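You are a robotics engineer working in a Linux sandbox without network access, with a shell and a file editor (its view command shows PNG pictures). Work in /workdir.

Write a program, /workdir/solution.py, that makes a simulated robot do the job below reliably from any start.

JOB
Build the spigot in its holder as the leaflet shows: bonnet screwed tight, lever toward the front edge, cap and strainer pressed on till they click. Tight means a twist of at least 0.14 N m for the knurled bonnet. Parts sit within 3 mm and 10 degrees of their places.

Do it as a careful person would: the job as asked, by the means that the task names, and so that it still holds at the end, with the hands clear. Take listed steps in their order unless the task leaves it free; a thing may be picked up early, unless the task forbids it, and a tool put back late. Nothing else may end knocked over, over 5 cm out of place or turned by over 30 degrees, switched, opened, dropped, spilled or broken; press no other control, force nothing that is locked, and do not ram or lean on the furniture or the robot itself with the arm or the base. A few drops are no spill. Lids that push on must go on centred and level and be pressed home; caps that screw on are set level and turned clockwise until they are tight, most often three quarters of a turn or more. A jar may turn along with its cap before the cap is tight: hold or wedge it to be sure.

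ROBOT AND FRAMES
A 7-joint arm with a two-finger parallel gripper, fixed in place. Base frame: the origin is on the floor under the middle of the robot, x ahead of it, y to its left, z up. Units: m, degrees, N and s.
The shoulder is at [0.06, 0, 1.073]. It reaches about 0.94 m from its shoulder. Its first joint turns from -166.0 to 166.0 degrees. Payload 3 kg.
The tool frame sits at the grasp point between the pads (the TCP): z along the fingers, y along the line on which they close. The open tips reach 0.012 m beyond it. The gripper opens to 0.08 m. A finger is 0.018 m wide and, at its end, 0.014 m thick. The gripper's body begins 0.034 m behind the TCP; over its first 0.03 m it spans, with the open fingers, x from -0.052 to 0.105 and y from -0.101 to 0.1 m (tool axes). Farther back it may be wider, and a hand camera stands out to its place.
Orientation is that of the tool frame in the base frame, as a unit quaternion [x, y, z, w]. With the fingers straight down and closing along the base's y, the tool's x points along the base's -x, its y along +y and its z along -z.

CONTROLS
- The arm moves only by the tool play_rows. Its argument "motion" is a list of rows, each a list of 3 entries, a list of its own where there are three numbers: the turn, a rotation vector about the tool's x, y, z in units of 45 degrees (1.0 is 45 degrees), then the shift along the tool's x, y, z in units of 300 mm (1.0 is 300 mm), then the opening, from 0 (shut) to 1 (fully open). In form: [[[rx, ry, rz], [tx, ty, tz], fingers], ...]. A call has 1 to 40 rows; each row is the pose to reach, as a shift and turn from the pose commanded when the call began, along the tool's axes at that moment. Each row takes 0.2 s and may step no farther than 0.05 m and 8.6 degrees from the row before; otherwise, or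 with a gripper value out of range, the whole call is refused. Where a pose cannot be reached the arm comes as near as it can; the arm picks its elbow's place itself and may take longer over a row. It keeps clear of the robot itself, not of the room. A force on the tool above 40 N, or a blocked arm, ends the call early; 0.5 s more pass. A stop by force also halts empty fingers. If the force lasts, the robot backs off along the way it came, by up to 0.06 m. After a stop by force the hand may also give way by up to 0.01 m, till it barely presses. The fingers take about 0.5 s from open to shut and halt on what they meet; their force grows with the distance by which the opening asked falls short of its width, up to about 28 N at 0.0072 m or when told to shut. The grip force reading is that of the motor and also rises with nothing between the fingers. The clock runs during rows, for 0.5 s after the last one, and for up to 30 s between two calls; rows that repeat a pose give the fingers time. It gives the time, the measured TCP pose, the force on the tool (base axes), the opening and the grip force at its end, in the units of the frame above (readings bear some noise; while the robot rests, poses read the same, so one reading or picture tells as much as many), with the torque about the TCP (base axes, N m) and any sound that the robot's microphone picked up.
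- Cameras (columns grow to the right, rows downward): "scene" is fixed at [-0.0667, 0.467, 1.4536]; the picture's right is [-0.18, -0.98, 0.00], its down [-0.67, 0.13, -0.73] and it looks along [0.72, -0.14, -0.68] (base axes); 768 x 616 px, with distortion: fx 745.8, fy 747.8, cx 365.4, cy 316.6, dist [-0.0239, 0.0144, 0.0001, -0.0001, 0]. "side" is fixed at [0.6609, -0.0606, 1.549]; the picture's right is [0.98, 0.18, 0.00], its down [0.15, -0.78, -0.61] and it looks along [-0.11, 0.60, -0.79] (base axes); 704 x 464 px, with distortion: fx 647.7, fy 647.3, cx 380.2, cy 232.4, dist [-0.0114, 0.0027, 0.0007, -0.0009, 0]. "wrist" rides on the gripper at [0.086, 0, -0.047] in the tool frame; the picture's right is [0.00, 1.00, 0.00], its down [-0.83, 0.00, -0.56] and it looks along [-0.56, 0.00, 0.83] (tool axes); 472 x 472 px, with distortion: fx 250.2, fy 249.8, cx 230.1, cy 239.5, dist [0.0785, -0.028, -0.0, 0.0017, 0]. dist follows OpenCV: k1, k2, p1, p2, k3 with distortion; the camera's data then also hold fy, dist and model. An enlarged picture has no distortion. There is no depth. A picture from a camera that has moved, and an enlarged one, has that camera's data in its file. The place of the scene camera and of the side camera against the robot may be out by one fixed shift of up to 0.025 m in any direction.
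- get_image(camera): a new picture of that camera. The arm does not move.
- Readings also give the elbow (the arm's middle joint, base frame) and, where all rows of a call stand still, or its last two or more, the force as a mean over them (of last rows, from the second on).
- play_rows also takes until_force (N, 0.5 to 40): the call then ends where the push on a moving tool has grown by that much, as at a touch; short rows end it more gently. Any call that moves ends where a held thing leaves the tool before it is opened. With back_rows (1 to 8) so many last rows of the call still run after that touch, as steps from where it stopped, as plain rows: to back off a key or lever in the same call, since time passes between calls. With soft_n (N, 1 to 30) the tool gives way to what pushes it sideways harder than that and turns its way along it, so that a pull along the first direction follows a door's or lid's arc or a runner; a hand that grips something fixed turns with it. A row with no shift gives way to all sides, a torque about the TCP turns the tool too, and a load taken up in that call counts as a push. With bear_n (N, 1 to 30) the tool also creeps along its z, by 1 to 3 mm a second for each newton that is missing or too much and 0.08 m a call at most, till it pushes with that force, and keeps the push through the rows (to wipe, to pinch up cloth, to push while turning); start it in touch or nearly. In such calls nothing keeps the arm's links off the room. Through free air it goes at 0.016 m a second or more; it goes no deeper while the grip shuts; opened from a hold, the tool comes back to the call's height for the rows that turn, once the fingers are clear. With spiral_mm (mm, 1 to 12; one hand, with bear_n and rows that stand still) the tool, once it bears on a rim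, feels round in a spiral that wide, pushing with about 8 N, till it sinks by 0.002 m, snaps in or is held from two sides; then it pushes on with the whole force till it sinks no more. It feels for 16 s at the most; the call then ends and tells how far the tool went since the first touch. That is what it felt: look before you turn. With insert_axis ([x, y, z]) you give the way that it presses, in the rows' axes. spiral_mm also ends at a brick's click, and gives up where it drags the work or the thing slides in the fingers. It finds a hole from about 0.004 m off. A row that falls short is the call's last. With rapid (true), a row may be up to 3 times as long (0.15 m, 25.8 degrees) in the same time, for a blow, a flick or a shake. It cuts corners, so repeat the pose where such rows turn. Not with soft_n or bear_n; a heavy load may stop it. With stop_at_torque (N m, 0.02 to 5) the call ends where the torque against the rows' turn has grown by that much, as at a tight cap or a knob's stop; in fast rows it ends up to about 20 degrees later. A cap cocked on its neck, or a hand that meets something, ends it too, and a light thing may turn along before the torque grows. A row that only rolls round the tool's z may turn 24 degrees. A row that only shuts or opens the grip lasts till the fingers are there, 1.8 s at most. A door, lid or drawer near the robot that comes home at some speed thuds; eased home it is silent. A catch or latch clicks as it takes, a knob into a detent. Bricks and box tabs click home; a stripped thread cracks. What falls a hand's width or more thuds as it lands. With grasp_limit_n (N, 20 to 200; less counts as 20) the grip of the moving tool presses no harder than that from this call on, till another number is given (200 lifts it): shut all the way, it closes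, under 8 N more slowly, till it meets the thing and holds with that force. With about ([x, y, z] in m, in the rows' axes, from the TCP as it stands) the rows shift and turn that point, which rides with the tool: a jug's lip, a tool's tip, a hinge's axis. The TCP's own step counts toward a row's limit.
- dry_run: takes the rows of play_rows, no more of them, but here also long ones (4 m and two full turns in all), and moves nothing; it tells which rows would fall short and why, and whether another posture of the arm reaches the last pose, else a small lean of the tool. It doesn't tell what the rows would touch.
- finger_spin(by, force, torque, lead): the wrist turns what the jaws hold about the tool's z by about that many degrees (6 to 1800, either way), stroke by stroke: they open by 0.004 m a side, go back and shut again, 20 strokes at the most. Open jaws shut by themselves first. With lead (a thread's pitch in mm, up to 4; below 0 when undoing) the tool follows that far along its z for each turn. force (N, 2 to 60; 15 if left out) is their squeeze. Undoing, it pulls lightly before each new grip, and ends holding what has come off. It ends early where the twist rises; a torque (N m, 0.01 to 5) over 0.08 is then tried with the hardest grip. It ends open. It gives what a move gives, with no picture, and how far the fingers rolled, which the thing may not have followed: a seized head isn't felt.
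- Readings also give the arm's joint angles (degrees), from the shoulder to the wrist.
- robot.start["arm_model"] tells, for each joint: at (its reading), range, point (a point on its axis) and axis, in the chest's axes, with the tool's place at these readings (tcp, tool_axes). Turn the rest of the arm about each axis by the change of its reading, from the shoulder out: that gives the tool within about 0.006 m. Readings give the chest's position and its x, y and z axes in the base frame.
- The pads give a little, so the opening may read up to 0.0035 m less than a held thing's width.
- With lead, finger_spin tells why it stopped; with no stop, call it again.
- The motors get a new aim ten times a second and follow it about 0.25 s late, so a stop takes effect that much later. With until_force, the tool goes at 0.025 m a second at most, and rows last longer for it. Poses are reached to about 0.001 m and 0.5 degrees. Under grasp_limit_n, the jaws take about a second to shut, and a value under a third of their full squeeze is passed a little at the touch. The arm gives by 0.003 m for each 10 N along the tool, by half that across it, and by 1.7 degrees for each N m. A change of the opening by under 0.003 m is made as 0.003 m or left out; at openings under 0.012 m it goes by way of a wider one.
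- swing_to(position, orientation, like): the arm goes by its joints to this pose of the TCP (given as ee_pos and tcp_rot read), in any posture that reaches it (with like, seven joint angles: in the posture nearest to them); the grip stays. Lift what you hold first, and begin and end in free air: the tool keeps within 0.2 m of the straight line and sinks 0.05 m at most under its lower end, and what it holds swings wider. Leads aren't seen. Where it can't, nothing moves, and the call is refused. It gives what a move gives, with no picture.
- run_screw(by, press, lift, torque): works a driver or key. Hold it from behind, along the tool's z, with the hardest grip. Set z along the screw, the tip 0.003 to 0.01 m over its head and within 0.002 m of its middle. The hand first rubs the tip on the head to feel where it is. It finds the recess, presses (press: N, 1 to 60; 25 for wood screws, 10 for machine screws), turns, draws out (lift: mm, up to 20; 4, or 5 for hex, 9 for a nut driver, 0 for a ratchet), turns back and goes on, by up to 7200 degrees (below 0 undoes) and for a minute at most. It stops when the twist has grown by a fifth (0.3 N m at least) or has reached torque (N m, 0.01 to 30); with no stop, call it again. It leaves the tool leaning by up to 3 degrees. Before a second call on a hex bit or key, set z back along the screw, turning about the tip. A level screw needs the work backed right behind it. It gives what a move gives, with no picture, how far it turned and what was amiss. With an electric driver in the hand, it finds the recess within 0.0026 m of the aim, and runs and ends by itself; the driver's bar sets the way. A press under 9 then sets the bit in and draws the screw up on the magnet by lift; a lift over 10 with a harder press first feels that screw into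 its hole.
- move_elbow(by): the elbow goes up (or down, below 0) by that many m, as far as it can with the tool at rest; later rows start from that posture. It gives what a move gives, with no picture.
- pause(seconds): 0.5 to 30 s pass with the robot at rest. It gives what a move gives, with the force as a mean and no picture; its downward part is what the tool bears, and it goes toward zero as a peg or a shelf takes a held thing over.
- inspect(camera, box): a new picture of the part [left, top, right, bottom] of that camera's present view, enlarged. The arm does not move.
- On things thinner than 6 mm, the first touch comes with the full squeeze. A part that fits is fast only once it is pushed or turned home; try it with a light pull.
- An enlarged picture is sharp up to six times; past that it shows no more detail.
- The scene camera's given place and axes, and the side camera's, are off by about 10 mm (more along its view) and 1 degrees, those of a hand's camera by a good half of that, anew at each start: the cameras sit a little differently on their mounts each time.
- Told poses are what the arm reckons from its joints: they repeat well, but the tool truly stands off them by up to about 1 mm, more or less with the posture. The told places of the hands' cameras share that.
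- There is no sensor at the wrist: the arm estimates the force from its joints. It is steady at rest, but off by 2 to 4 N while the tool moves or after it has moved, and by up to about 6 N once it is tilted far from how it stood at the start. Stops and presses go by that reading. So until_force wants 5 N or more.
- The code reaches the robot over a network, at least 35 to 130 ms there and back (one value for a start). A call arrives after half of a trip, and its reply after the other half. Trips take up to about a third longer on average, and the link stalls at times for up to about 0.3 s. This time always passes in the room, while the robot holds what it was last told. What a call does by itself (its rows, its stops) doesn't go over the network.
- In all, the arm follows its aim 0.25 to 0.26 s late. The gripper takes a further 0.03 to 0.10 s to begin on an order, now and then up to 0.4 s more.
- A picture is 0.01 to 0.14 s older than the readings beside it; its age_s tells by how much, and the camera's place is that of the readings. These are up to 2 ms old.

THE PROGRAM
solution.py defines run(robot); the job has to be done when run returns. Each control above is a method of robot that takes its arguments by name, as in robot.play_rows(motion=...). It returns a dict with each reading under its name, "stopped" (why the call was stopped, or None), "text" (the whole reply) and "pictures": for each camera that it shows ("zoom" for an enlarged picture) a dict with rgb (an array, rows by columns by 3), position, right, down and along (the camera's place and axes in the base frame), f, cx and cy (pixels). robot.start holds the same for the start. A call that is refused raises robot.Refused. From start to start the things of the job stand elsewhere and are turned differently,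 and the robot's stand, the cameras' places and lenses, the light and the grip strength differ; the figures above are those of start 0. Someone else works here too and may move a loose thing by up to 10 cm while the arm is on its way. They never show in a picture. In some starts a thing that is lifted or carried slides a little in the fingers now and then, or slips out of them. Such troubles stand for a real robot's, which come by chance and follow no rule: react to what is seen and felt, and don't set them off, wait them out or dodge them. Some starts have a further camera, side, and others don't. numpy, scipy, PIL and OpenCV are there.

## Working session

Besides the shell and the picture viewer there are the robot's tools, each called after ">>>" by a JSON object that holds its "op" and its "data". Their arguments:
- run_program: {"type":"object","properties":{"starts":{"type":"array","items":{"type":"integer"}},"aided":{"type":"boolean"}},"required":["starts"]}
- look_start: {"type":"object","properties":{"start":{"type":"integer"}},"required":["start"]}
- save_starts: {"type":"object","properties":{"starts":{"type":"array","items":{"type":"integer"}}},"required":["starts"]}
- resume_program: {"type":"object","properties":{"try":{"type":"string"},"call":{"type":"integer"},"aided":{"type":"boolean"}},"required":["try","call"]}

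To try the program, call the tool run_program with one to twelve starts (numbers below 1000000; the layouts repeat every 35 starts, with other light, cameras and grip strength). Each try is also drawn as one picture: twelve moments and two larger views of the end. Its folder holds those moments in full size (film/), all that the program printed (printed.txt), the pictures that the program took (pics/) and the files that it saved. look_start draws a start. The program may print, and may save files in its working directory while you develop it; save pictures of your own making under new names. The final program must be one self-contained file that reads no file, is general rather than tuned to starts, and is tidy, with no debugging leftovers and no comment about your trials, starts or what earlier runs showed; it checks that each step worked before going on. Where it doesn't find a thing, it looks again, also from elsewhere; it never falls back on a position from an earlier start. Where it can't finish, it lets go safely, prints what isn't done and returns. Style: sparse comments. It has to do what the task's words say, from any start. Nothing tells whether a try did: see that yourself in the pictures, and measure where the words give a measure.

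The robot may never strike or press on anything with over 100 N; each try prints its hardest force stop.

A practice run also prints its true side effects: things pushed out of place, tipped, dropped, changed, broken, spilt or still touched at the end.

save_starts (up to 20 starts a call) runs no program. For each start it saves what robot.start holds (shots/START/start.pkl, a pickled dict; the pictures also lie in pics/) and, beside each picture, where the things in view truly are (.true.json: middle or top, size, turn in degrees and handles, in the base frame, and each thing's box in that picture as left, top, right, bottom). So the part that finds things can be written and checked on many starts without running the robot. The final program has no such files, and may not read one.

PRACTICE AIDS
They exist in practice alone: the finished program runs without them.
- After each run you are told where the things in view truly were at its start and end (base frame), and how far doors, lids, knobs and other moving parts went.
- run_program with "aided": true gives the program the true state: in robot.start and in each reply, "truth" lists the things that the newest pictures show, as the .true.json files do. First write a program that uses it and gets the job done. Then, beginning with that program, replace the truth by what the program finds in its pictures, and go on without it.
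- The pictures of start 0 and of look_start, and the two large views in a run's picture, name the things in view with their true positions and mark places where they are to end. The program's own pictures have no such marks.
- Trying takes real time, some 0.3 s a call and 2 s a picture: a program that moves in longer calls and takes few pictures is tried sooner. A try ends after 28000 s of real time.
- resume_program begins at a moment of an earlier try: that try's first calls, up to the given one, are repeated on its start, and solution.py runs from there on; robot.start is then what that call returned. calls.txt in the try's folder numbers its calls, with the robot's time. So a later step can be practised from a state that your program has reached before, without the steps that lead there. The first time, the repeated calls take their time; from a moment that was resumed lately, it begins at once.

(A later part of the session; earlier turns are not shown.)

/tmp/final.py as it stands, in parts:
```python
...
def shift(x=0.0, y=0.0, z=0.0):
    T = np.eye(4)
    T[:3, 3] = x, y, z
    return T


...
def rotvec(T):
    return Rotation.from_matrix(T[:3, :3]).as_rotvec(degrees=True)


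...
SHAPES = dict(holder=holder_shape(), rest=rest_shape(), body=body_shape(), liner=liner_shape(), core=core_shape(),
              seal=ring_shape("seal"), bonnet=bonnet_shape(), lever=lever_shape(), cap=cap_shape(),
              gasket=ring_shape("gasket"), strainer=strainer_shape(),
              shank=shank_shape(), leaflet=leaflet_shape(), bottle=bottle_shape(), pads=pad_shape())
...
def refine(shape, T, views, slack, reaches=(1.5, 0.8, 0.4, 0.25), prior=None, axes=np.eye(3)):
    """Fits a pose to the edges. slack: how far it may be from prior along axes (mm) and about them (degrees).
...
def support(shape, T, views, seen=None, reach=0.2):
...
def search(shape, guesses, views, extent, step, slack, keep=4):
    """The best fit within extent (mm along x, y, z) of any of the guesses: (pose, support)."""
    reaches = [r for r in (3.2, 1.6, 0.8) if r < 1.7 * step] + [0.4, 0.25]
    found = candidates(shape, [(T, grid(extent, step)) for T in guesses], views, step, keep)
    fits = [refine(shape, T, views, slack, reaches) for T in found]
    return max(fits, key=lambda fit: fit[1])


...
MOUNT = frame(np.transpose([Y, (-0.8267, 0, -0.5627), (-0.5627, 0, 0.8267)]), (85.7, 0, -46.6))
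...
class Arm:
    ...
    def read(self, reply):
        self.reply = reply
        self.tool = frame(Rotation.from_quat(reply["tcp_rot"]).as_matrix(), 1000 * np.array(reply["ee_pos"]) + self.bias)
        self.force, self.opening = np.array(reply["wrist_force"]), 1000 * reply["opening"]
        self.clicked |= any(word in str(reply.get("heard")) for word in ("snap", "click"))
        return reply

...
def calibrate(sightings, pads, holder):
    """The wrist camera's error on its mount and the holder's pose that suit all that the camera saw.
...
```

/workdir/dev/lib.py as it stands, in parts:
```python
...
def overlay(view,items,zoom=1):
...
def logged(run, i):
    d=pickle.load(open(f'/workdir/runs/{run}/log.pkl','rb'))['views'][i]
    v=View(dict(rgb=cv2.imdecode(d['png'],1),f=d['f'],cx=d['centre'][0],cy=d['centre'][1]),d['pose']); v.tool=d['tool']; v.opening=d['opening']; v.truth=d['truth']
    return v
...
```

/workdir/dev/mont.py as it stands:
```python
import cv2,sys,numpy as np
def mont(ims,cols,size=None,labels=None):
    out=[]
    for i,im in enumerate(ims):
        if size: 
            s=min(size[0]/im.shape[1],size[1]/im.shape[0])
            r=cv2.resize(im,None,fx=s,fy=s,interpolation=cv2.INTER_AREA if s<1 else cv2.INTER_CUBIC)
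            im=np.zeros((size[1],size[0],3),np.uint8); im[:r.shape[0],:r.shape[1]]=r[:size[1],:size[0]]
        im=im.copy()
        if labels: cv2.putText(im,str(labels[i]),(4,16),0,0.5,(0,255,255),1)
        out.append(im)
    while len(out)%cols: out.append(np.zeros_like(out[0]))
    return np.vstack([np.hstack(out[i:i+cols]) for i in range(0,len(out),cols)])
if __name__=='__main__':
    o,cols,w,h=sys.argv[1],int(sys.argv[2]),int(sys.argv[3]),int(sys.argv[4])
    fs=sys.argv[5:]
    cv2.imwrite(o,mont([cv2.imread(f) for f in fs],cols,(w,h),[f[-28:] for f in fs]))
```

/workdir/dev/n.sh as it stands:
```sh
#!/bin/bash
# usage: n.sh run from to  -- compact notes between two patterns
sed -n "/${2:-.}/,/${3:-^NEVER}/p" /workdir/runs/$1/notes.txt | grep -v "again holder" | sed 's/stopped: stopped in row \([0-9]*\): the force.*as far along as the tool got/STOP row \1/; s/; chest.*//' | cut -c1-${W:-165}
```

>>> {"op": "run_program", "data": {"starts": [70,71,72,73,75,76,77,78,79,80,81,82]}}

```text
start 70: the program ran to its end; ended at 782 s after 433 calls; force stops 0; side effects: none; picture: runs/064_start70/film.png
truly, at the start (base frame, m): spigot body middle [0.444, 0.559, 0.758], turned 1.0 degrees; valve liner middle [0.666, 0.426, 0.755], turned 46.0 degrees; valve core middle [0.471, 0.409, 0.773], turned 50.0 degrees; stem seal middle [0.716, 0.389, 0.755], turned -30.0 degrees; spigot lever middle [0.52, 0.323, 0.746], turned -6.0 degrees; shank gasket middle [0.688, 0.341, 0.762], turned -120.0 degrees; knurled bonnet middle [0.524, 0.61, 0.75], turned -38.0 degrees; stem cap middle [0.528, 0.395, 0.748], turned -14.0 degrees; mesh strainer middle [0.663, 0.289, 0.757], turned 136.0 degrees; parts rest middle [0.688, 0.34, 0.748],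 turned -30.0 degrees
truly, at the end (base frame, m): spigot body middle [0.593, 0.475, 0.792], turned -47.0 degrees; valve liner middle [0.593, 0.475, 0.794], turned -48.0 degrees; valve core middle [0.593, 0.475, 0.811], turned -44.0 degrees; stem seal middle [0.593, 0.476, 0.811], turned -127.0 degrees; spigot lever middle [0.579, 0.46, 0.828], turned -44.0 degrees; shank gasket middle [0.614, 0.453, 0.792], turned -146.0 degrees; knurled bonnet middle [0.593, 0.475, 0.812], turned -48.0 degrees; stem cap middle [0.593, 0.475, 0.843], turned -21.0 degrees; mesh strainer middle [0.639, 0.426, 0.792], turned 43.0 degrees; parts rest middle [0.689, 0.342, 0.748], turned -30.0 degrees; gift bottle middle [0.31, 0.631, 0.812], turned -70.0 degrees; gift bottle middle [0.37, 0.691, 0.812], turned -45.0 degrees
The spigot is built.

start 71: the program ran to its end; ended at 678 s after 433 calls; force stops 0; side effects: none; picture: runs/064_start71/film.png
truly, at the start (base frame, m): spigot body middle [0.653, 0.496, 0.758], turned -120.0 degrees; valve liner middle [0.29, 0.452, 0.755], turned 67.0 degrees; valve core middle [0.29, 0.674, 0.773], turned 54.0 degrees; stem seal middle [0.566, 0.662, 0.755], turned -12.0 degrees; spigot lever middle [0.382, 0.438, 0.746], turned -75.0 degrees; shank gasket middle [0.555, 0.608, 0.762], turned -102.0 degrees; knurled bonnet middle [0.326, 0.524, 0.75], turned -165.0 degrees; stem cap middle [0.506, 0.473, 0.748], turned 111.0 degrees; mesh strainer middle [0.548, 0.551, 0.757], turned 155.0 degrees
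truly, at the end (base frame, m): spigot body middle [0.435, 0.555, 0.792], turned 1.0 degrees; valve liner middle [0.435, 0.555, 0.793], turned 0.0 degrees; valve core middle [0.436, 0.555, 0.811], turned -3.0 degrees; stem seal middle [0.436, 0.554, 0.811], turned -149.0 degrees; spigot lever middle [0.435, 0.533, 0.829], turned -3.0 degrees; shank gasket middle [0.465, 0.555, 0.792], turned -89.0 degrees; knurled bonnet middle [0.435, 0.555, 0.812], turned -130.0 degrees; stem cap middle [0.436, 0.555, 0.843], turned 99.0 degrees; mesh strainer middle [0.502, 0.555, 0.792], turned -90.0 degrees; gift bottle middle [0.123, 0.465, 0.812], turned -25.0 degrees; gift bottle middle [0.123, 0.55, 0.812], turned 0.0 degrees; gift bottle middle [0.123, 0.635, 0.812], turned 25.0 degrees; parts rest middle [0.555, 0.607, 0.748], turned -12.0 degrees
The spigot is built.

start 72: the program ran to its end; ended at 1449 s after 706 calls; force stops 0; side effects: none; picture: runs/064_start72/film.png
truly, at the start (base frame, m): spigot body middle [0.212, 0.398, 0.758], turned 177.0 degrees; valve liner middle [0.322, 0.348, 0.755], turned -68.0 degrees; valve core middle [0.438, 0.358, 0.773], turned 102.0 degrees; stem seal middle [0.564, 0.528, 0.755], turned -37.0 degrees; spigot lever middle [0.439, 0.286, 0.746], turned 69.0 degrees; shank gasket middle [0.531, 0.484, 0.762], turned -127.0 degrees; knurled bonnet middle [0.37, 0.575, 0.75], turned -139.0 degrees; stem cap middle [0.522, 0.362, 0.748], turned -2.0 degrees; mesh strainer middle [0.5, 0.436, 0.757], turned 129.0 degrees; gift bottle middle [0.073, 0.365, 0.812], turned -25.0 degrees; gift bottle middle [0.073, 0.45, 0.812], turned 0.0 degrees; parts rest middle [0.53, 0.483, 0.748], turned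 -37.0 degrees; gift bottle middle [0.073, 0.535, 0.812], turned 25.0 degrees
truly, at the end (base frame, m): spigot body middle [0.384, 0.455, 0.792], turned 2.0 degrees; valve liner middle [0.383, 0.455, 0.793], turned 2.0 degrees; valve core middle [0.384, 0.455, 0.811], turned -180.0 degrees; stem seal middle [0.384, 0.455, 0.811], turned 59.0 degrees; spigot lever middle [0.384, 0.434, 0.828], turned 0.0 degrees; shank gasket middle [0.414, 0.456, 0.792], turned -80.0 degrees; knurled bonnet middle [0.383, 0.455, 0.812], turned -178.0 degrees; stem cap middle [0.384, 0.455, 0.843], turned 19.0 degrees; mesh strainer middle [0.5, 0.436, 0.757], turned 129.0 degrees; parts rest middle [0.53, 0.483, 0.748], turned -37.0 degrees; gift bottle middle [0.073, 0.365, 0.812], turned -25.0 degrees; gift bottle middle [0.073, 0.45, 0.812], turned 0.0 degrees; gift bottle middle [0.073, 0.535, 0.812], turned 25.0 degrees; spigot leaflet middle [0.333, 0.773, 0.873], turned -6.0 degrees
Not fitted: gasket, strainer.
Trouble: the gasket was not found.

start 73: the program ran to its end; ended at 701 s after 411 calls; force stops 0; side effects: none; picture: runs/064_start73/film.png
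truly, at the start (base frame, m): spigot body middle [0.257, 0.546, 0.758], turned 146.0 degrees; valve liner middle [0.497, 0.438, 0.755], turned -149.0 degrees; valve core middle [0.544, 0.731, 0.773], turned -152.0 degrees; stem seal middle [0.578, 0.659, 0.755], turned -20.0 degrees; spigot lever middle [0.423, 0.487, 0.746], turned 27.0 degrees; shank gasket middle [0.559, 0.607, 0.762], turned -110.0 degrees; knurled bonnet middle [0.347, 0.607, 0.75], turned 176.0 degrees; stem cap middle [0.545, 0.422, 0.748], turned 66.0 degrees; mesh strainer middle [0.544, 0.552, 0.757], turned 147.0 degrees
truly, at the end (base frame, m): spigot body middle [0.433, 0.606, 0.792], turned 0.0 degrees; valve liner middle [0.433, 0.606, 0.793], turned -89.0 degrees; valve core middle [0.433, 0.606, 0.811], turned 180.0 degrees; stem seal middle [0.433, 0.606, 0.811], turned -143.0 degrees; spigot lever middle [0.432, 0.585, 0.829], turned 0.0 degrees; shank gasket middle [0.463, 0.606, 0.792], turned -90.0 degrees; knurled bonnet middle [0.433, 0.606, 0.812], turned 141.0 degrees; stem cap middle [0.433, 0.606, 0.843], turned 87.0 degrees; mesh strainer middle [0.5, 0.606, 0.792], turned 91.0 degrees; gift bottle middle [0.123, 0.515, 0.812], turned -25.0 degrees; gift bottle middle [0.123, 0.6, 0.812], turned 0.0 degrees; gift bottle middle [0.123, 0.685, 0.812], turned 25.0 degrees; parts rest middle [0.56, 0.608, 0.748], turned -20.0 degrees
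The spigot is built.

start 75: the program ran to its end; ended at 881 s after 512 calls; force stops 1, the hardest at 40 N; side effects: none; picture: runs/064_start75/film.png
truly, at the start (base frame, m): spigot body middle [0.395, 0.411, 0.758], turned -135.0 degrees; valve liner middle [0.566, 0.37, 0.755], turned -1.0 degrees; valve core middle [0.43, 0.582, 0.773], turned 110.0 degrees; stem seal middle [0.69, 0.58, 0.755], turned -2.0 degrees; spigot lever middle [0.492, 0.348, 0.746], turned -33.0 degrees; shank gasket middle [0.688, 0.525, 0.762], turned -92.0 degrees; knurled bonnet middle [0.529, 0.634, 0.75], turned -94.0 degrees; stem cap middle [0.611, 0.485, 0.748], turned 35.0 degrees; mesh strainer middle [0.691, 0.468, 0.757], turned 165.0 degrees; gift bottle middle [0.223, 0.415, 0.812], turned -25.0 degrees; gift bottle middle [0.223, 0.5, 0.812], turned 0.0 degrees; carrying handle middle [0.055, 0.376, 0.761], turned 90.0 degrees; handle rest middle [0.055, 0.375, 0.749], turned 0.0 degrees; gift bottle middle [0.223, 0.585, 0.812], turned 25.0 degrees; carrier base middle [0.055, 0.495, 0.746], turned 0.0 degrees
truly, at the end (base frame, m): spigot body middle [0.535, 0.504, 0.792], turned 0.0 degrees; valve liner middle [0.535, 0.505, 0.793], turned -90.0 degrees; valve core middle [0.536, 0.505, 0.811], turned 3.0 degrees; stem seal middle [0.535, 0.504, 0.811], turned 146.0 degrees; spigot lever middle [0.537, 0.483, 0.829], turned 3.0 degrees; shank gasket middle [0.565, 0.504, 0.792], turned -90.0 degrees; knurled bonnet middle [0.535, 0.504, 0.812], turned -68.0 degrees; stem cap middle [0.536, 0.505, 0.843], turned 7.0 degrees; mesh strainer middle [0.602, 0.505, 0.792], turned -90.0 degrees; gift bottle middle [0.223, 0.415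, 0.812], turned -25.0 degrees; gift bottle middle [0.223, 0.5, 0.812], turned 0.0 degrees; gift bottle middle [0.223, 0.585, 0.812], turned 25.0 degrees; carrying handle middle [0.055, 0.376, 0.761], turned 90.0 degrees; parts rest middle [0.688, 0.524, 0.748], turned -2.0 degrees
The spigot is built.

start 76: the program ran to its end; ended at 642 s after 396 calls; force stops 0; side effects: none; picture: runs/064_start76/film.png
truly, at the start (base frame, m): spigot body middle [0.362, 0.402, 0.758], turned -52.0 degrees; valve liner middle [0.412, 0.559, 0.755], turned -122.0 degrees; valve core middle [0.699, 0.431, 0.773], turned -65.0 degrees; stem seal middle [0.681, 0.315, 0.755], turned -52.0 degrees; spigot lever middle [0.462, 0.265, 0.746], turned 67.0 degrees; shank gasket middle [0.638, 0.281, 0.762], turned -142.0 degrees; knurled bonnet middle [0.511, 0.547, 0.75], turned 180.0 degrees; stem cap middle [0.498, 0.209, 0.748], turned 32.0 degrees; mesh strainer middle [0.596, 0.242, 0.757], turned 114.0 degrees; parts rest middle [0.637, 0.28, 0.748], turned -52.0 degrees; berry infuser middle [0.785, 0.014, 0.763], turned -45.0 degrees
truly, at the end (base frame, m): spigot body middle [0.522, 0.405, 0.792], turned -45.0 degrees; valve liner middle [0.522, 0.405, 0.793], turned -135.0 degrees; valve core middle [0.522, 0.405, 0.811], turned -47.0 degrees; stem seal middle [0.522, 0.405, 0.811], turned -59.0 degrees; spigot lever middle [0.507, 0.39, 0.828], turned -46.0 degrees; shank gasket middle [0.543, 0.384, 0.792], turned -135.0 degrees; knurled bonnet middle [0.522, 0.405, 0.812], turned 169.0 degrees; stem cap middle [0.522, 0.405, 0.843], turned 67.0 degrees; mesh strainer middle [0.569, 0.357, 0.792], turned -136.0 degrees; parts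 rest middle [0.637, 0.28, 0.748], turned -52.0 degrees; gift bottle middle [0.239, 0.56, 0.812], turned -70.0 degrees; gift bottle middle [0.299, 0.62, 0.812], turned -45.0 degrees; gift bottle middle [0.359, 0.68, 0.812], turned -20.0 degrees
The spigot is built.

start 77: the program ran to its end; ended at 43 s after 27 calls; force stops 0; side effects: none; picture: runs/064_start77/film.png
truly, at the start (base frame, m): spigot body middle [0.256, 0.46, 0.758], turned -36.0 degrees; valve liner middle [0.206, 0.544, 0.755], turned -84.0 degrees; valve core middle [0.352, 0.427, 0.773], turned 18.0 degrees; stem seal middle [0.509, 0.672, 0.755], turned -7.0 degrees; spigot lever middle [0.434, 0.411, 0.746], turned 122.0 degrees; shank gasket middle [0.502, 0.618, 0.762], turned -97.0 degrees; knurled bonnet middle [0.332, 0.61, 0.75], turned 169.0 degrees; stem cap middle [0.56, 0.479, 0.748], turned -7.0 degrees; mesh strainer middle [0.499, 0.56, 0.757], turned 159.0 degrees; gift bottle middle [0.073, 0.465, 0.812], turned -25.0 degrees; gift bottle middle [0.073, 0.55, 0.812], turned 0.0 degrees; gift bottle middle [0.073, 0.635, 0.812], turned 25.0 degrees; carrying handle middle [-0.095, 0.426, 0.761], turned 90.0 degrees; handle rest middle [-0.095, 0.425, 0.749], turned 0.0 degrees; carrier base middle [-0.095, 0.545, 0.746], turned 0.0 degrees
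truly, at the end (base frame, m): spigot body middle [0.256, 0.46, 0.758], turned -36.0 degrees; valve liner middle [0.206, 0.544, 0.755], turned -84.0 degrees; valve core middle [0.352, 0.427, 0.773], turned 18.0 degrees; stem seal middle [0.509, 0.672, 0.755], turned -7.0 degrees; spigot lever middle [0.434, 0.411, 0.746], turned 122.0 degrees; shank gasket middle [0.502, 0.618, 0.762], turned -97.0 degrees; knurled bonnet middle [0.332, 0.61, 0.75], turned 169.0 degrees; stem cap middle [0.56, 0.479, 0.748], turned -7.0 degrees; mesh strainer middle [0.499, 0.56, 0.757], turned 159.0 degrees; gift bottle middle [0.073, 0.465, 0.812], turned -25.0 degrees; gift bottle middle [0.073, 0.55, 0.812], turned 0.0 degrees; gift bottle middle [0.073, 0.635, 0.812], turned 25.0 degrees; parts rest middle [0.502, 0.617, 0.748], turned -7.0 degrees
Not fitted: body, liner, core, seal, bonnet, lever, cap, gasket, strainer.
Trouble: the wrist camera could not be matched to the holder.

start 78: the program ran to its end; ended at 654 s after 438 calls; force stops 0; side effects: none; picture: runs/064_start78/film.png
truly, at the start (base frame, m): spigot body middle [0.535, 0.625, 0.758], turned -64.0 degrees; valve liner middle [0.357, 0.425, 0.755], turned -140.0 degrees; valve core middle [0.589, 0.363, 0.773], turned -44.0 degrees; stem seal middle [0.654, 0.619, 0.755], turned 2.0 degrees; spigot lever middle [0.483, 0.386, 0.746], turned 9.0 degrees; shank gasket middle [0.656, 0.563, 0.762], turned -88.0 degrees; knurled bonnet middle [0.441, 0.564, 0.75], turned 65.0 degrees; stem cap middle [0.633, 0.407, 0.748], turned 14.0 degrees; mesh strainer middle [0.663, 0.507, 0.757], turned 169.0 degrees; gift bottle middle [0.223, 0.415, 0.812], turned -25.0 degrees
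truly, at the end (base frame, m): spigot body middle [0.535, 0.505, 0.792], turned 0.0 degrees; valve liner middle [0.535, 0.506, 0.793], turned 180.0 degrees; valve core middle [0.534, 0.505, 0.811], turned -2.0 degrees; stem seal middle [0.535, 0.505, 0.811], turned -138.0 degrees; spigot lever middle [0.533, 0.484, 0.829], turned -2.0 degrees; shank gasket middle [0.564, 0.505, 0.792], turned -90.0 degrees; knurled bonnet middle [0.534, 0.505, 0.812], turned 60.0 degrees; stem cap middle [0.534, 0.505, 0.843], turned 9.0 degrees; mesh strainer middle [0.601, 0.505, 0.792], turned -91.0 degrees; gift bottle middle [0.223, 0.415, 0.812], turned -25.0 degrees; gift bottle middle [0.223, 0.5, 0.812], turned 0.0 degrees; gift bottle middle [0.223, 0.585, 0.812], turned 25.0 degrees; parts rest middle [0.656, 0.563, 0.748], turned 2.0 degrees; carrying handle middle [0.055, 0.376, 0.761], turned 90.0 degrees
The spigot is built.

start 79: the program ran to its end; ended at 708 s after 416 calls; force stops 0; side effects: none; picture: runs/064_start79/film.png
truly, at the start (base frame, m): spigot body middle [0.457, 0.639, 0.758], turned -64.0 degrees; valve liner middle [0.285, 0.475, 0.755], turned -13.0 degrees; valve core middle [0.317, 0.528, 0.773], turned 124.0 degrees; stem seal middle [0.548, 0.603, 0.755], turned 21.0 degrees; spigot lever middle [0.532, 0.411, 0.746], turned 74.0 degrees; shank gasket middle [0.568, 0.551, 0.762], turned -69.0 degrees; knurled bonnet middle [0.376, 0.525, 0.75], turned -28.0 degrees; stem cap middle [0.634, 0.403, 0.748], turned 29.0 degrees; mesh strainer middle [0.593, 0.5, 0.757], turned -173.0 degrees; gift bottle middle [0.173, 0.415, 0.812], turned -25.0 degrees; gift bottle middle [0.173, 0.5, 0.812], turned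 0.0 degrees; gift bottle middle [0.173, 0.585, 0.812], turned 25.0 degrees; parts rest middle [0.568, 0.55, 0.748], turned 21.0 degrees
truly, at the end (base frame, m): spigot body middle [0.484, 0.504, 0.792], turned 0.0 degrees; valve liner middle [0.483, 0.504, 0.793], turned -90.0 degrees; valve core middle [0.483, 0.504, 0.811], turned 5.0 degrees; stem seal middle [0.483, 0.504, 0.811], turned -85.0 degrees; spigot lever middle [0.485, 0.483, 0.828], turned 5.0 degrees; shank gasket middle [0.513, 0.504, 0.792], turned -90.0 degrees; knurled bonnet middle [0.483, 0.504, 0.812], turned -60.0 degrees; stem cap middle [0.483, 0.504, 0.843], turned 46.0 degrees; mesh strainer middle [0.55, 0.504, 0.792], turned -90.0 degrees; gift bottle middle [0.173, 0.415, 0.812], turned -25.0 degrees; gift bottle middle [0.173, 0.5, 0.812], turned 0.0 degrees; gift bottle middle [0.173, 0.585, 0.812], turned 25.0 degrees; parts rest middle [0.568, 0.55, 0.748], turned 21.0 degrees
The spigot is built.

start 80: the program ran to its end; ended at 769 s after 426 calls; force stops 0; side effects: none; picture: runs/064_start80/film.png
truly, at the start (base frame, m): spigot body middle [0.828, 0.157, 0.758], turned 27.0 degrees; valve liner middle [0.572, 0.111, 0.755], turned -156.0 degrees; valve core middle [0.47, 0.082, 0.773], turned 90.0 degrees; stem seal middle [0.825, 0.041, 0.755], turned -39.0 degrees; spigot lever middle [0.598, -0.034, 0.746], turned 106.0 degrees; shank gasket middle [0.79, -0.002, 0.762], turned -129.0 degrees; knurled bonnet middle [0.629, 0.191, 0.75], turned -80.0 degrees; stem cap middle [0.633, -0.105, 0.748], turned -65.0 degrees; mesh strainer middle [0.758, -0.05, 0.757], turned 128.0 degrees; gift bottle middle [0.416, 0.242, 0.812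], turned -70.0 degrees; gift bottle middle [0.476, 0.302, 0.812], turned -45.0 degrees; gift bottle middle [0.536, 0.362, 0.812], turned -20.0 degrees; carrying handle middle [0.269, 0.333, 0.761], turned 45.0 degrees; handle rest middle [0.269, 0.332, 0.749], turned -45.0 degrees; carrier base middle [0.354, 0.417, 0.746], turned -45.0 degrees; handle knob middle [0.385, 0.534, 0.75], turned -45.0 degrees
truly, at the end (base frame, m): spigot body middle [0.699, 0.086, 0.792], turned -44.0 degrees; valve liner middle [0.699, 0.086, 0.793], turned -134.0 degrees; valve core middle [0.699, 0.086, 0.811], turned 136.0 degrees; stem seal middle [0.699, 0.086, 0.811], turned 50.0 degrees; spigot lever middle [0.685, 0.071, 0.828], turned -44.0 degrees; shank gasket middle [0.721, 0.066, 0.792], turned -134.0 degrees; knurled bonnet middle [0.699, 0.086, 0.812], turned -108.0 degrees; stem cap middle [0.699, 0.086, 0.843], turned -49.0 degrees; mesh strainer middle [0.747, 0.04, 0.792], turned -134.0 degrees; gift bottle middle [0.416, 0.242, 0.812], turned -70.0 degrees; gift bottle middle [0.476, 0.302, 0.812], turned -45.0 degrees; gift bottle middle [0.536, 0.362, 0.812], turned -20.0 degrees; parts rest middle [0.79, -0.003, 0.748], turned -39.0 degrees
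The spigot is built.

start 81: the program ran to its end; ended at 754 s after 415 calls; force stops 0; side effects: none; picture: runs/064_start81/film.png
truly, at the start (base frame, m): spigot body middle [0.401, 0.336, 0.758], turned 27.0 degrees; valve liner middle [0.411, 0.443, 0.755], turned -95.0 degrees; valve core middle [0.44, 0.663, 0.773], turned -126.0 degrees; stem seal middle [0.558, 0.593, 0.755], turned 17.0 degrees; spigot lever middle [0.664, 0.417, 0.746], turned -101.0 degrees; shank gasket middle [0.574, 0.54, 0.762], turned -73.0 degrees; knurled bonnet middle [0.405, 0.575, 0.75], turned 125.0 degrees; stem cap middle [0.524, 0.425, 0.748], turned 33.0 degrees; mesh strainer middle [0.595, 0.487, 0.757], turned -177.0 degrees
truly, at the end (base frame, m): spigot body middle [0.483, 0.505, 0.792], turned 1.0 degrees; valve liner middle [0.483, 0.505, 0.793], turned -89.0 degrees; valve core middle [0.484, 0.505, 0.811], turned 178.0 degrees; stem seal middle [0.484, 0.505, 0.811], turned -88.0 degrees; spigot lever middle [0.483, 0.484, 0.829], turned -3.0 degrees; shank gasket middle [0.513, 0.506, 0.791], turned -89.0 degrees; knurled bonnet middle [0.483, 0.505, 0.812], turned 128.0 degrees; stem cap middle [0.484, 0.505, 0.843], turned 27.0 degrees; mesh strainer middle [0.55, 0.507, 0.792], turned 95.0 degrees; gift bottle middle [0.173, 0.415, 0.812], turned -25.0 degrees; gift bottle middle [0.173, 0.5, 0.812], turned 0.0 degrees; gift bottle middle [0.173, 0.585, 0.812], turned 25.0 degrees; parts rest middle [0.574, 0.539, 0.748], turned 17.0 degrees
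The spigot is built.

start 82: the program ran to its end; ended at 665 s after 424 calls; force stops 0; side effects: none; picture: runs/064_start82/film.png
truly, at the start (base frame, m): spigot body middle [0.373, 0.364, 0.758], turned 88.0 degrees; valve liner middle [0.527, 0.647, 0.755], turned 34.0 degrees; valve core middle [0.375, 0.518, 0.773], turned 94.0 degrees; stem seal middle [0.595, 0.524, 0.755], turned 27.0 degrees; spigot lever middle [0.543, 0.342, 0.746], turned -115.0 degrees; shank gasket middle [0.62, 0.475, 0.762], turned -63.0 degrees; knurled bonnet middle [0.288, 0.618, 0.75], turned 151.0 degrees; stem cap middle [0.615, 0.346, 0.748], turned 137.0 degrees; mesh strainer middle [0.65, 0.426, 0.757], turned -167.0 degrees
truly, at the end (base frame, m): spigot body middle [0.483, 0.505, 0.792], turned 0.0 degrees; valve liner middle [0.483, 0.505, 0.793], turned 90.0 degrees; valve core middle [0.483, 0.506, 0.811], turned -1.0 degrees; stem seal middle [0.482, 0.505, 0.811], turned -30.0 degrees; spigot lever middle [0.482, 0.484, 0.828], turned -1.0 degrees; shank gasket middle [0.513, 0.505, 0.792], turned -90.0 degrees; knurled bonnet middle [0.483, 0.505, 0.812], turned 89.0 degrees; stem cap middle [0.483, 0.506, 0.843], turned 152.0 degrees; mesh strainer middle [0.55, 0.505, 0.792], turned -90.0 degrees; gift bottle middle [0.173, 0.415, 0.812], turned -25.0 degrees; gift bottle middle [0.173, 0.5, 0.812], turned 0.0 degrees; gift bottle middle [0.173, 0.585, 0.812], turned 25.0 degrees; parts rest middle [0.621, 0.474, 0.748], turned 27.0 degrees
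The spigot is built.
```

```bash
cd /workdir; cat runs/064_start77/notes.txt | cut -c1-220; echo; W=190 dev/n.sh 064_start72 "DONE cap" | head -70
```

```text
c2    swung [91.1, 1.7, -2.6, 129.0, -70.6, 61.7, -57.5] [79.9, 1.7, 8.7, 129.1, -71.0, 61.7, -57.4]
c5 holder [394.74 558.46 721.01 | 0.4 -0.1 -0.0] 0.87
c7 calibration 1 2 [-1.86 2.40 -14.84 | 0.3 0.3 -0.2] [387.79 556.38 737.71 | 0.0 -0.1 -0.0] 1.02
c7 bench [-2.3, -1.1, 46.4]
c9 calibration 2 2 [-2.88 0.41 -14.04 | -0.8 0.8 -0.3] [382.30 553.10 735.38 | -0.2 0.1 0.2] 1.46
c12 calibration 3 2 [-1.91 1.32 -16.11 | 0.1 0.3 -0.0] [385.73 556.11 739.27 | -0.0 -0.0 -0.2] 4.86
c15 calibration 4 2 [-2.00 0.32 -18.19 | -0.1 0.4 0.2] [385.89 555.92 738.04 | -0.0 0.0 -0.4] 5.34
c18 calibration 5 2 [-2.13 0.19 -18.34 | -0.1 0.4 0.2] [385.88 555.87 737.83 | -0.0 0.0 -0.4] 5.18
c21 calibration 6 2 [-2.13 0.15 -18.38 | -0.2 0.4 0.2] [385.84 555.87 737.76 | -0.0 0.1 -0.4] 4.89
c25 calibration 7 2 [-2.09 0.18 -18.41 | -0.2 0.4 0.2] [385.88 555.90 737.75 | -0.0 0.0 -0.4] 4.63
c25 FAILED Traceback (most recent call last):
  File "solution.py", line 2215, in run
    step()
    ~~~~^^
  File "solution.py", line 2185, in prepare
    self.circle_holder()
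    ~~~~~~~~~~~~~~~~~~^^
  File "solution.py", line 1558, in circle_holder
    raise Unfinished("the wrist camera could not be matched to the holder")
<run_path>.Unfinished: the wrist camera could not be matched to the holder

c27 END cpu 4 real 35 ['the wrist camera could not be matched to the holder']

c333 DONE cap
c333 gasket plan lean 0 roll -7 G [-9.0 19.4 0.0 | z 1.000 -0.000 -0.000 yaw -90.0] 6.10
c335    stayed 0.78 [0.1, 0.3, 0.1] moved 0.78 [0.1, 0.3, 0.1]
c335 gasket lies [532.2 483.3 761.8 | z 0.800 -0.600 -0.004 yaw 144.7] 0.78 change [0.18 0.33 0.09 | 0.0 -0.1 -0.0] #147
c335 gasket plan lean 0 roll -7 G [-9.0 19.4 0.0 | z 1.000 -0.000 -0.000 yaw -90.0] 6.10
c338    stayed 0.80 [-0.1, -0.2, -0.1] moved 0.80 [-0.1, -0.2, -0.1]
c338 gasket lies [531.9 483.2 762.0 | z 0.804 -0.594 -0.012 yaw 144.5] 0.84 change [-0.20 -0.21 -0.17 | -0.4 0.4 -0.0] #148
c342 in hand [20.2 0.1 8.2 | z -0.001 -1.000 0.006 yaw 79.0] 0.80 change [0.9, 0.1, -0.7] [-0.0, 0.0, 0.1] open 5.50 41.10 #149
c342 gasket deliver lean 20 roll -35 drop 20.0
c345 in hand [20.2 0.1 8.2 | z -0.003 -1.000 0.007 yaw 80.5] 0.82 change [0.0, -0.0, -0.1] [-0.0, -0.0, -0.1] open 5.50 41.30 #150
c347    again body [0.23 0.54 0.00 | 0.0 0.0 -0.1] 0.70 #152
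c349 in hand [20.3 0.1 8.2 | z -0.004 -1.000 0.008 yaw 81.5] 0.81 change [0.0, 0.0, -0.0] [-0.1, 0.0, -0.1] open 5.50 41.00 #153
c350    shank [-0.2, 0.5, -0.4] 0.59 #154
c352    STOP row 7 [0.2, 0.0, 0.0]
c353 in hand [20.3 -0.4 8.2 | z -0.022 -1.000 -0.002 yaw -131.4] 0.78 change [0.1, -0.5, -0.0] [0.6, -0.2, -1.0] open 5.50 41.20 #155
c353 gasket inserted [-0.14 -1.45 30.31 | -1.3 -0.6 0.1] [0.2, 0.0, 0.0] False
c355 in hand [20.3 -0.4 8.2 | z -0.013 -1.000 -0.005 yaw -120.8] 0.85 change [0.0, 0.0, 0.0] [0.1, -0.0, 0.5] open 5.50 40.40 #156
c355 gasket deliver lean 15 roll -35 drop 20.0
c358 in hand [20.4 -0.4 8.2 | z -0.014 -1.000 -0.005 yaw -120.1] 0.84 change [0.0, 0.0, -0.0] [0.0, 0.0, -0.0] open 5.50 41.10 #157
c360    again body [4.21 0.04 -0.01 | -0.0 0.0 0.0] 0.66 #159
c362 in hand [20.3 -0.4 8.2 | z -0.015 -1.000 -0.004 yaw -121.3] 0.88 change [-0.0, 0.0, 0.0] [-0.0, 0.0, -0.0] open 5.50 41.50 #160
c363    shank [-0.2, 0.1, -0.0] 0.83 #161
c368 in hand [20.0 -0.4 8.6 | z -0.017 -1.000 -0.003 yaw -127.2] 0.83 change [-0.3, 0.0, 0.4] [-0.1, 0.0, -0.1] open 5.50 40.90 #162
c368 gasket inserted [0.20 0.29 19.25 | -0.2 0.5 0.1] [2.2, 0.8, 0.1] False
c372    again body [-3.54 0.40 -0.00 | -0.0 0.0 -0.7] 0.23 #164
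c373 gasket on base [-0.6 -0.2 19.0 | z 0.003 -0.002 1.000 yaw -14.9] 0.68 #165
c373 gasket press lean 20 roll 43
c377    again body [-1.94 -0.07 -0.00 | 0.0 -0.0 -0.3] 0.34 #167
c377    dragging [0.0, -0.0, 4.2]
c379    push -22.8 lag -0.5 [0.4, 0.9, 0.8] [19.7, 1.2, 0.0] False
c380    push -19.8 lag 0.4 [-0.2, -0.2, 0.6] [18.1, 0.2, -0.2] False
c381    push -18.1 lag 0.3 [0.9, 0.8, 0.6] [15.5, 0.9, 0.1] False
c382    push -15.6 lag -0.2 [1.2, 0.5, 0.7] [12.5, 0.4, 0.0] False
c383    push -12.5 lag -0.5 [0.7, -0.8, 0.3] [9.7, 0.3, 0.0] False
c384    push -9.7 lag -0.5 [1.0, 0.3, 0.1] [7.2, 0.7, -0.1] False
c385    push -7.3 lag 0.3 [2.1, 0.7, 0.3] [5.5, -0.1, 0.0] False
c386    push -5.5 lag -0.3 [1.1, 0.2, 0.6] [2.4, 0.7, -0.4] False
c387    push -2.5 lag 0.3 [1.6, -0.1, 0.7] [0.5, -0.2, -0.2] False
c388    push -0.5 lag 0.4 [1.4, 0.7, 0.9] [-1.9, 0.2, -0.3] False
c389    push 1.8 lag 0.1 [1.8, 1.0, 0.6] [-4.7, -0.3, 0.0] False
c393    again body [-1.78 -0.07 -0.00 | -0.0 0.0 -0.5] 0.30 #169
c394 gasket on base [0.0 0.0 1.5 | z -0.051 -0.007 0.999 yaw -14.9] 0.26 #170
c394 gasket on base [0.0 0.0 1.5 | z -0.052 -0.007 0.999 yaw -14.9] 0.26 #170
c399    again body [1.33 0.14 0.00 | 0.0 -0.0 -0.5] 0.24 #172
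c400 gasket on base [-0.7 0.2 -2.1 | z -0.137 0.017 0.990 yaw -15.0] 0.39 #173
c400 gasket on base [-0.3 -0.0 -1.2 | z -0.279 0.081 0.957 yaw -15.5] 0.30 #173
c404    again body [-3.58 0.31 0.00 | -0.0 0.0 -0.7] 0.20 #175
c405 gasket on base [-0.1 -0.1 -0.8 | z 0.061 0.170 0.984 yaw -15.1] 0.27 #176
c405 gasket on base [-0.1 -0.1 -0.8 | z 0.063 0.171 0.983 yaw -15.1] 0.27 #176
c409    again body [-2.41 0.77 -0.00 | 0.0 -0.0 0.9] 0.23 #178
c410 gasket on base [0.0 0.2 -1.3 | z -0.188 -0.144 0.971 yaw -15.6] 0.29 #179
c410 gasket on base [0.0 -0.2 0.7 | z 0.586 0.349 0.731 yaw -23.6] 0.26 #179
c410 AGAIN the gasket is not on its base
c416 rest [531.6 481.3 740.5 | z -0.000 0.000 1.000 yaw -37.0] 0.42
c417 gasket on rest [-5.8 -3.2 21.9 | z 1.000 -0.001 -0.001 yaw -178.8] 0.23 #182
c418 spot [-150.00 -5.00 14.00 | -0.1 0.1 -0.1] None 0 #183
c419 spot [-265.00 -70.00 14.00 | -0.1 0.1 -0.1] None 0 #184
c420 spot [-235.00 -60.00 14.00 | -0.1 0.1 -0.1] None 0 #185
c421 spot [-70.00 -215.00 14.00 | -0.1 0.1 -0.1] None 0 #186
c422 spot [155.00 -30.00 14.00 | -0.1 0.1 -0.1] None 0 #187
c423 spot [0.00 -210.00 14.00 | -0.1 0.1 -0.1] None 0 #188
c424 spot [-180.00 -0.00 14.00 | -0.1 0.1 -0.1] None 0 #189
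c425 spot [-100.00 -210.00 14.00 | -0.1 0.1 -0.1] None 0 #190
c426 spot [-265.00 15.00 14.00 | -0.1 0.1 -0.1] None 0 #191
c434       try [416.8 474.0 763.0 | z -0.937 0.002 0.349 yaw -169.2] [6.8, 2.2, 0.0] [0.0, 7.5, 0.0] -1.43
c434       try [415.7 473.5 756.6 | z -0.956 -0.025 0.293 yaw -180.0] [4.8, 3.0, 0.0] [0.0, 10.0, 0.0] -3.87
c434       try [414.3 473.8 756.5 | z -0.936 0.004 0.351 yaw -169.4] [5.2, 1.4, 0.0] [0.0, 10.0, 0.0] -3.88
c434       try [414.8 449.7 756.3 | z -0.999 0.028 0.037 yaw 99.7] [1.4, 3.9, 0.0] [0.0, 0.0, 0.0] -3.94
c434 examined gasket [0.00 0.00 0.05 | -0.1 0.1 -0.1] None 0.45
c444       try [495.3 438.4 756.4 | z 0.153 0.351 0.924 yaw 50.2] [3.7, 2.6, 4.0] [0.0, 0.0, 0.0] -7.56
```

```bash
cd /workdir && grep -h -E "AGAIN|FAILED|END|no route|stuck|refused|stopped: .*(limit|blocked)" /dev/null runs/064_start7[013569]/notes.txt runs/064_start78/notes.txt runs/064_start8*/notes.txt -H | cut -c1-170; cat dev/sv.py
```

```text
runs/064_start70/notes.txt:c43 AGAIN the body has left the fingers
runs/064_start70/notes.txt:c433 END cpu 436 real 1611 []
runs/064_start71/notes.txt:c37 AGAIN the body is not where it was
runs/064_start71/notes.txt:c433 END cpu 166 real 1129 []
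runs/064_start73/notes.txt:c411 END cpu 220 real 1280 []
runs/064_start75/notes.txt:c145    stopped: stopped in row 2: the force on the tool passed its limit at 40 N (the readings are from after the stop); the commanded pose is
runs/064_start75/notes.txt:c396 AGAIN the gasket would not go in
runs/064_start75/notes.txt:c462 AGAIN the strainer had to be set down first
runs/064_start75/notes.txt:c512 END cpu 258 real 1471 []
runs/064_start76/notes.txt:c396 END cpu 176 real 1125 []
runs/064_start79/notes.txt:c416 END cpu 212 real 1219 []
runs/064_start78/notes.txt:c438 END cpu 163 real 1112 []
runs/064_start80/notes.txt:c237 AGAIN the lever is not where it was
runs/064_start80/notes.txt:c426 END cpu 268 real 1384 []
runs/064_start81/notes.txt:c415 END cpu 264 real 1350 []
runs/064_start82/notes.txt:c424 END cpu 191 real 1180 []
# usage: sv.py cols size run sel [run sel ...]
import sys,pickle,cv2,numpy as np,glob
sys.path.insert(0,'/workdir/dev')
from mont import mont
ims=[];lab=[]; cols,sz=int(sys.argv[1]),int(sys.argv[2]); args=sys.argv[3:]
for run,sel in zip(args[::2],args[1::2]):
    L=pickle.load(open(f'/workdir/runs/{run}/log.pkl','rb'))['views']; idx=[]
    for t in sel.split(','):
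        if ':' in t: a,b=t.split(':'); idx+=list(range(len(L)))[slice(int(a) if a else None,int(b) if b else None)]
        elif t: idx.append(int(t)%len(L))
    for i in idx:
        im=cv2.imdecode(L[i]['png'],1)[:,:,::-1].copy()
        for at,ok in L[i].get('marks',[]):
            for a,o in zip(at,ok): cv2.circle(im,tuple(int(round(x*8)) for x in a),10,(0,255,0) if o else (255,0,255),-1,cv2.LINE_AA,3)
        ims.append(im); lab.append(f'{run.split("start")[-1]} #{i}')
cv2.imwrite('/workdir/v/m1.png',mont(ims,cols,(sz,sz),lab))
```

```bash
cd /workdir && python3 dev/sv.py 5 330 064_start77 0:10
```

```text
(no output)
```

View /workdir/v/m1.png

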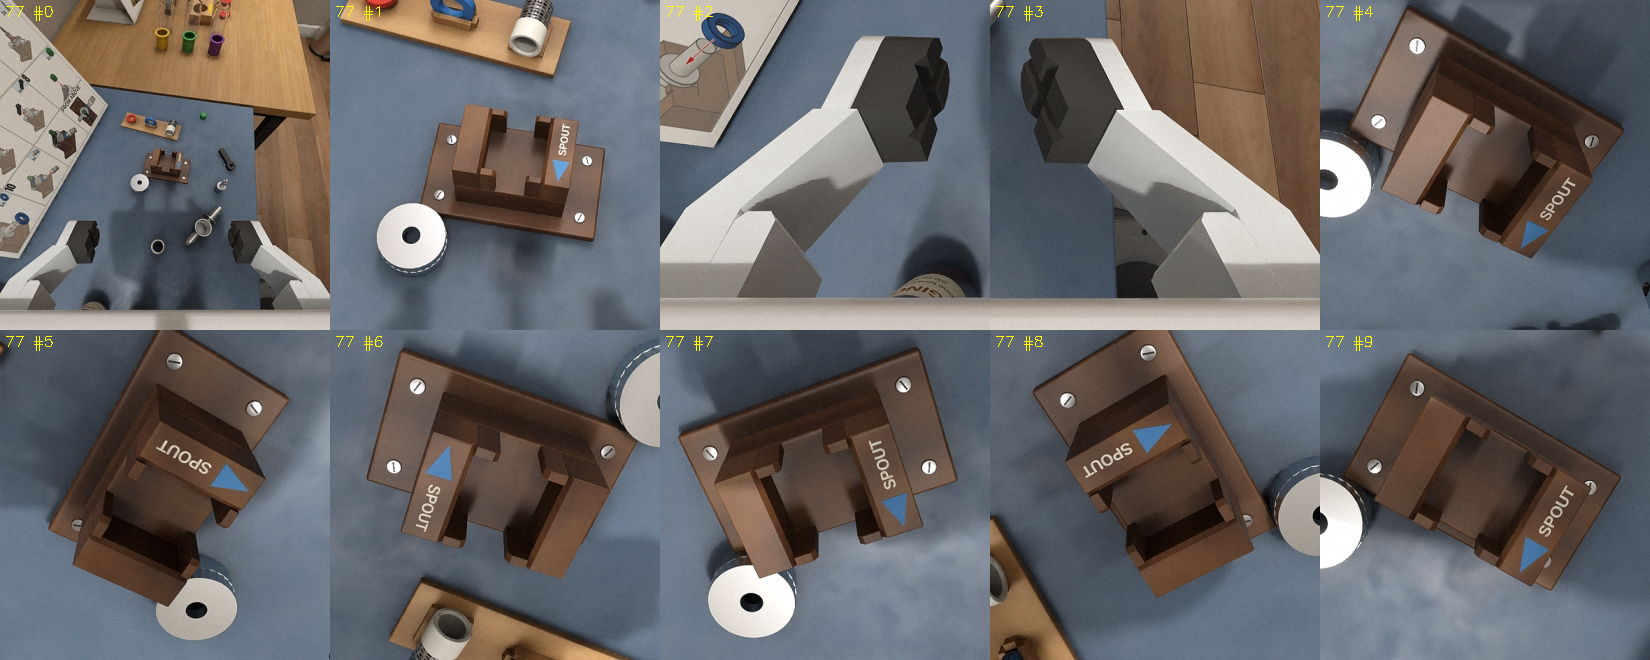

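```bash
cd /workdir && export OMP_NUM_THREADS=1; cat > dev/t67.py <<'E'
exec(open('dev/lib.py').read())
def note(*a): pass
run='064_start77'
vs=[logged(run,i) for i in range(10)]
def f(T): return np.r_[T[:3,3],rotvec(T)].round(2)
tool=vs[2].tool
for ext in (15,24,30):
    t0=time.time(); T,s=search(SHAPES['pads'],[tool],vs[2:4],(ext,)*3,1.5,(10,10,10,1,1,1)); print(ext,f(inv(tool)@T),s,time.time()-t0)
pads=[(v,T) for v in vs[2:4]]
H=shift(385.9,555.9,737.8); S=[]
for v in [vs[1]]+vs[4:]:
    T,s=search(SHAPES['holder'],[H],[v],(21,21,21),3,(10,10,10,2,2,2),keep=4); print(f(T),s); S.append((v,T))
for p in pads,[]:
    e,h,m=calibrate(S,p,H); print(f(e),f(h),m)
E
python3 dev/t67.py; grep -h "calibration" runs/0[56]*/notes.txt | awk '$3==4' | cut -c1-60 | awk '{print $5,$6,$7,$9,$10,$11}' | tr -d '[]' | python3 -c "
import sys,numpy as np
a=np.array([list(map(float,l.split())) for l in sys.stdin]); print(len(a),a.std(0),abs(a).max(0)); print(np.sort(np.linalg.norm(a[:,:3],axis=1)).round(0))"
```

```text
15 [-6.69  1.17 13.04  0.29  0.03  0.51] 0.8905011086637391 0.20862889289855957
24 [-6.69  1.17 13.04  0.29  0.03  0.51] 0.8905011086637391 0.46018004417419434
30 [-6.69  1.17 13.04  0.29  0.03  0.51] 0.8905011086637391 0.7710633277893066
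[ 3.9483e+02  5.5850e+02  7.2079e+02  4.0000e-01 -8.0000e-02 -1.0000e-02] 0.8672371235257277
[ 3.8389e+02  5.5478e+02  7.3464e+02  2.4000e-01 -2.1000e-01 -6.0000e-02] 0.8852868238609316
[3.8272e+02 5.5991e+02 7.3478e+02 5.1000e-01 5.8000e-01 2.1000e-01] 0.8878136510909874
[ 3.8765e+02  5.5636e+02  7.3565e+02 -1.8000e-01 -1.2000e-01 -2.4000e-01] 0.8479453782035334
[ 3.8558e+02  5.5561e+02  7.3724e+02 -1.6000e-01  2.6000e-01 -4.4000e-01] 0.8552652870186528
[ 3.8580e+02  5.5606e+02  7.3739e+02  1.9000e-01  1.8000e-01 -2.9000e-01] 0.8892757629393507
[ 3.8622e+02  5.5584e+02  7.3736e+02 -1.6000e-01 -3.2000e-01 -3.5000e-01] 0.786148132380771
[ -2.1    0.17 -18.41  -0.15   0.38   0.17] [ 3.8588e+02  5.5590e+02  7.3774e+02 -2.0000e-02  4.0000e-02 -3.8000e-01] 4.640044357161103
[ -2.15   1.02 -19.75  -0.04   0.4   -0.15] [ 3.8585e+02  5.5582e+02  7.3882e+02 -3.0000e-02 -1.0000e-02 -7.0000e-02] 0.7476259067073351
44 [2.74824903 2.96554714 6.77220858 0.40077404 0.32278329 0.29460542] [ 6.51  5.18 18.19  1.1   0.8   0.7 ]
[ 2.  3.  3.  4.  4.  4.  4.  4.  5.  5.  5.  5.  5.  5.  5.  5.  5.  6.
  6.  6.  6.  6.  6.  6.  6.  6.  6.  6.  8.  8.  8.  9.  9. 10. 10. 11.
 11. 11. 11. 11. 11. 15. 15. 18.]
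```

```bash
cd /workdir && export OMP_NUM_THREADS=1; cat >> dev/t67.py <<'E'
T1=pads[0][1]; T2=tool@MOUNT@inv(e)@inv(MOUNT); print(f(inv(tool)@T2), support(SHAPES['pads'],T2,vs[2:4]))
T3,s3=refine(SHAPES['pads'],T2,vs[2:4],(1,1,1,0.3,0.3,0.3)); print(f(inv(tool)@T3),s3)
print([v.opening for v in vs], [round(v.f,1) for v in vs])
ims=[overlay(v,[(SHAPES['pads'],T)]) for T in (T1,T2) for v in vs[2:4]]
cv2.imwrite('v/m1.png',mont(ims,4,(450,450),['pads','pads','holder','holder']))
E
python3 dev/t67.py | tail -3; head -12 runs/064_start77/calls.txt | cut -c1-250
```

```text
[-10.24   1.28  16.97   0.25   0.04   0.35] 0.0
[-10.76   1.28  16.34   0.25   0.03   0.35] 0.16666385061432065
[79.9, 79.9, 79.9, 79.9, 79.9, 79.9, 79.9, 79.9, 79.9, 79.9] [261.7, 995.2, 763.9, 764.7, 720.5, 691.7, 717.1, 835.4, 867.1, 766.3]
1 1.2 s play_rows
2 5.1 s swing_to
3 6.1 s play_rows
4 6.1 s inspect
5 6.3 s inspect
6 6.7 s inspect
7 6.8 s inspect
8 10.0 s play_rows
9 10.0 s inspect
10 13.2 s play_rows
11 14.5 s play_rows
12 14.6 s inspect
```

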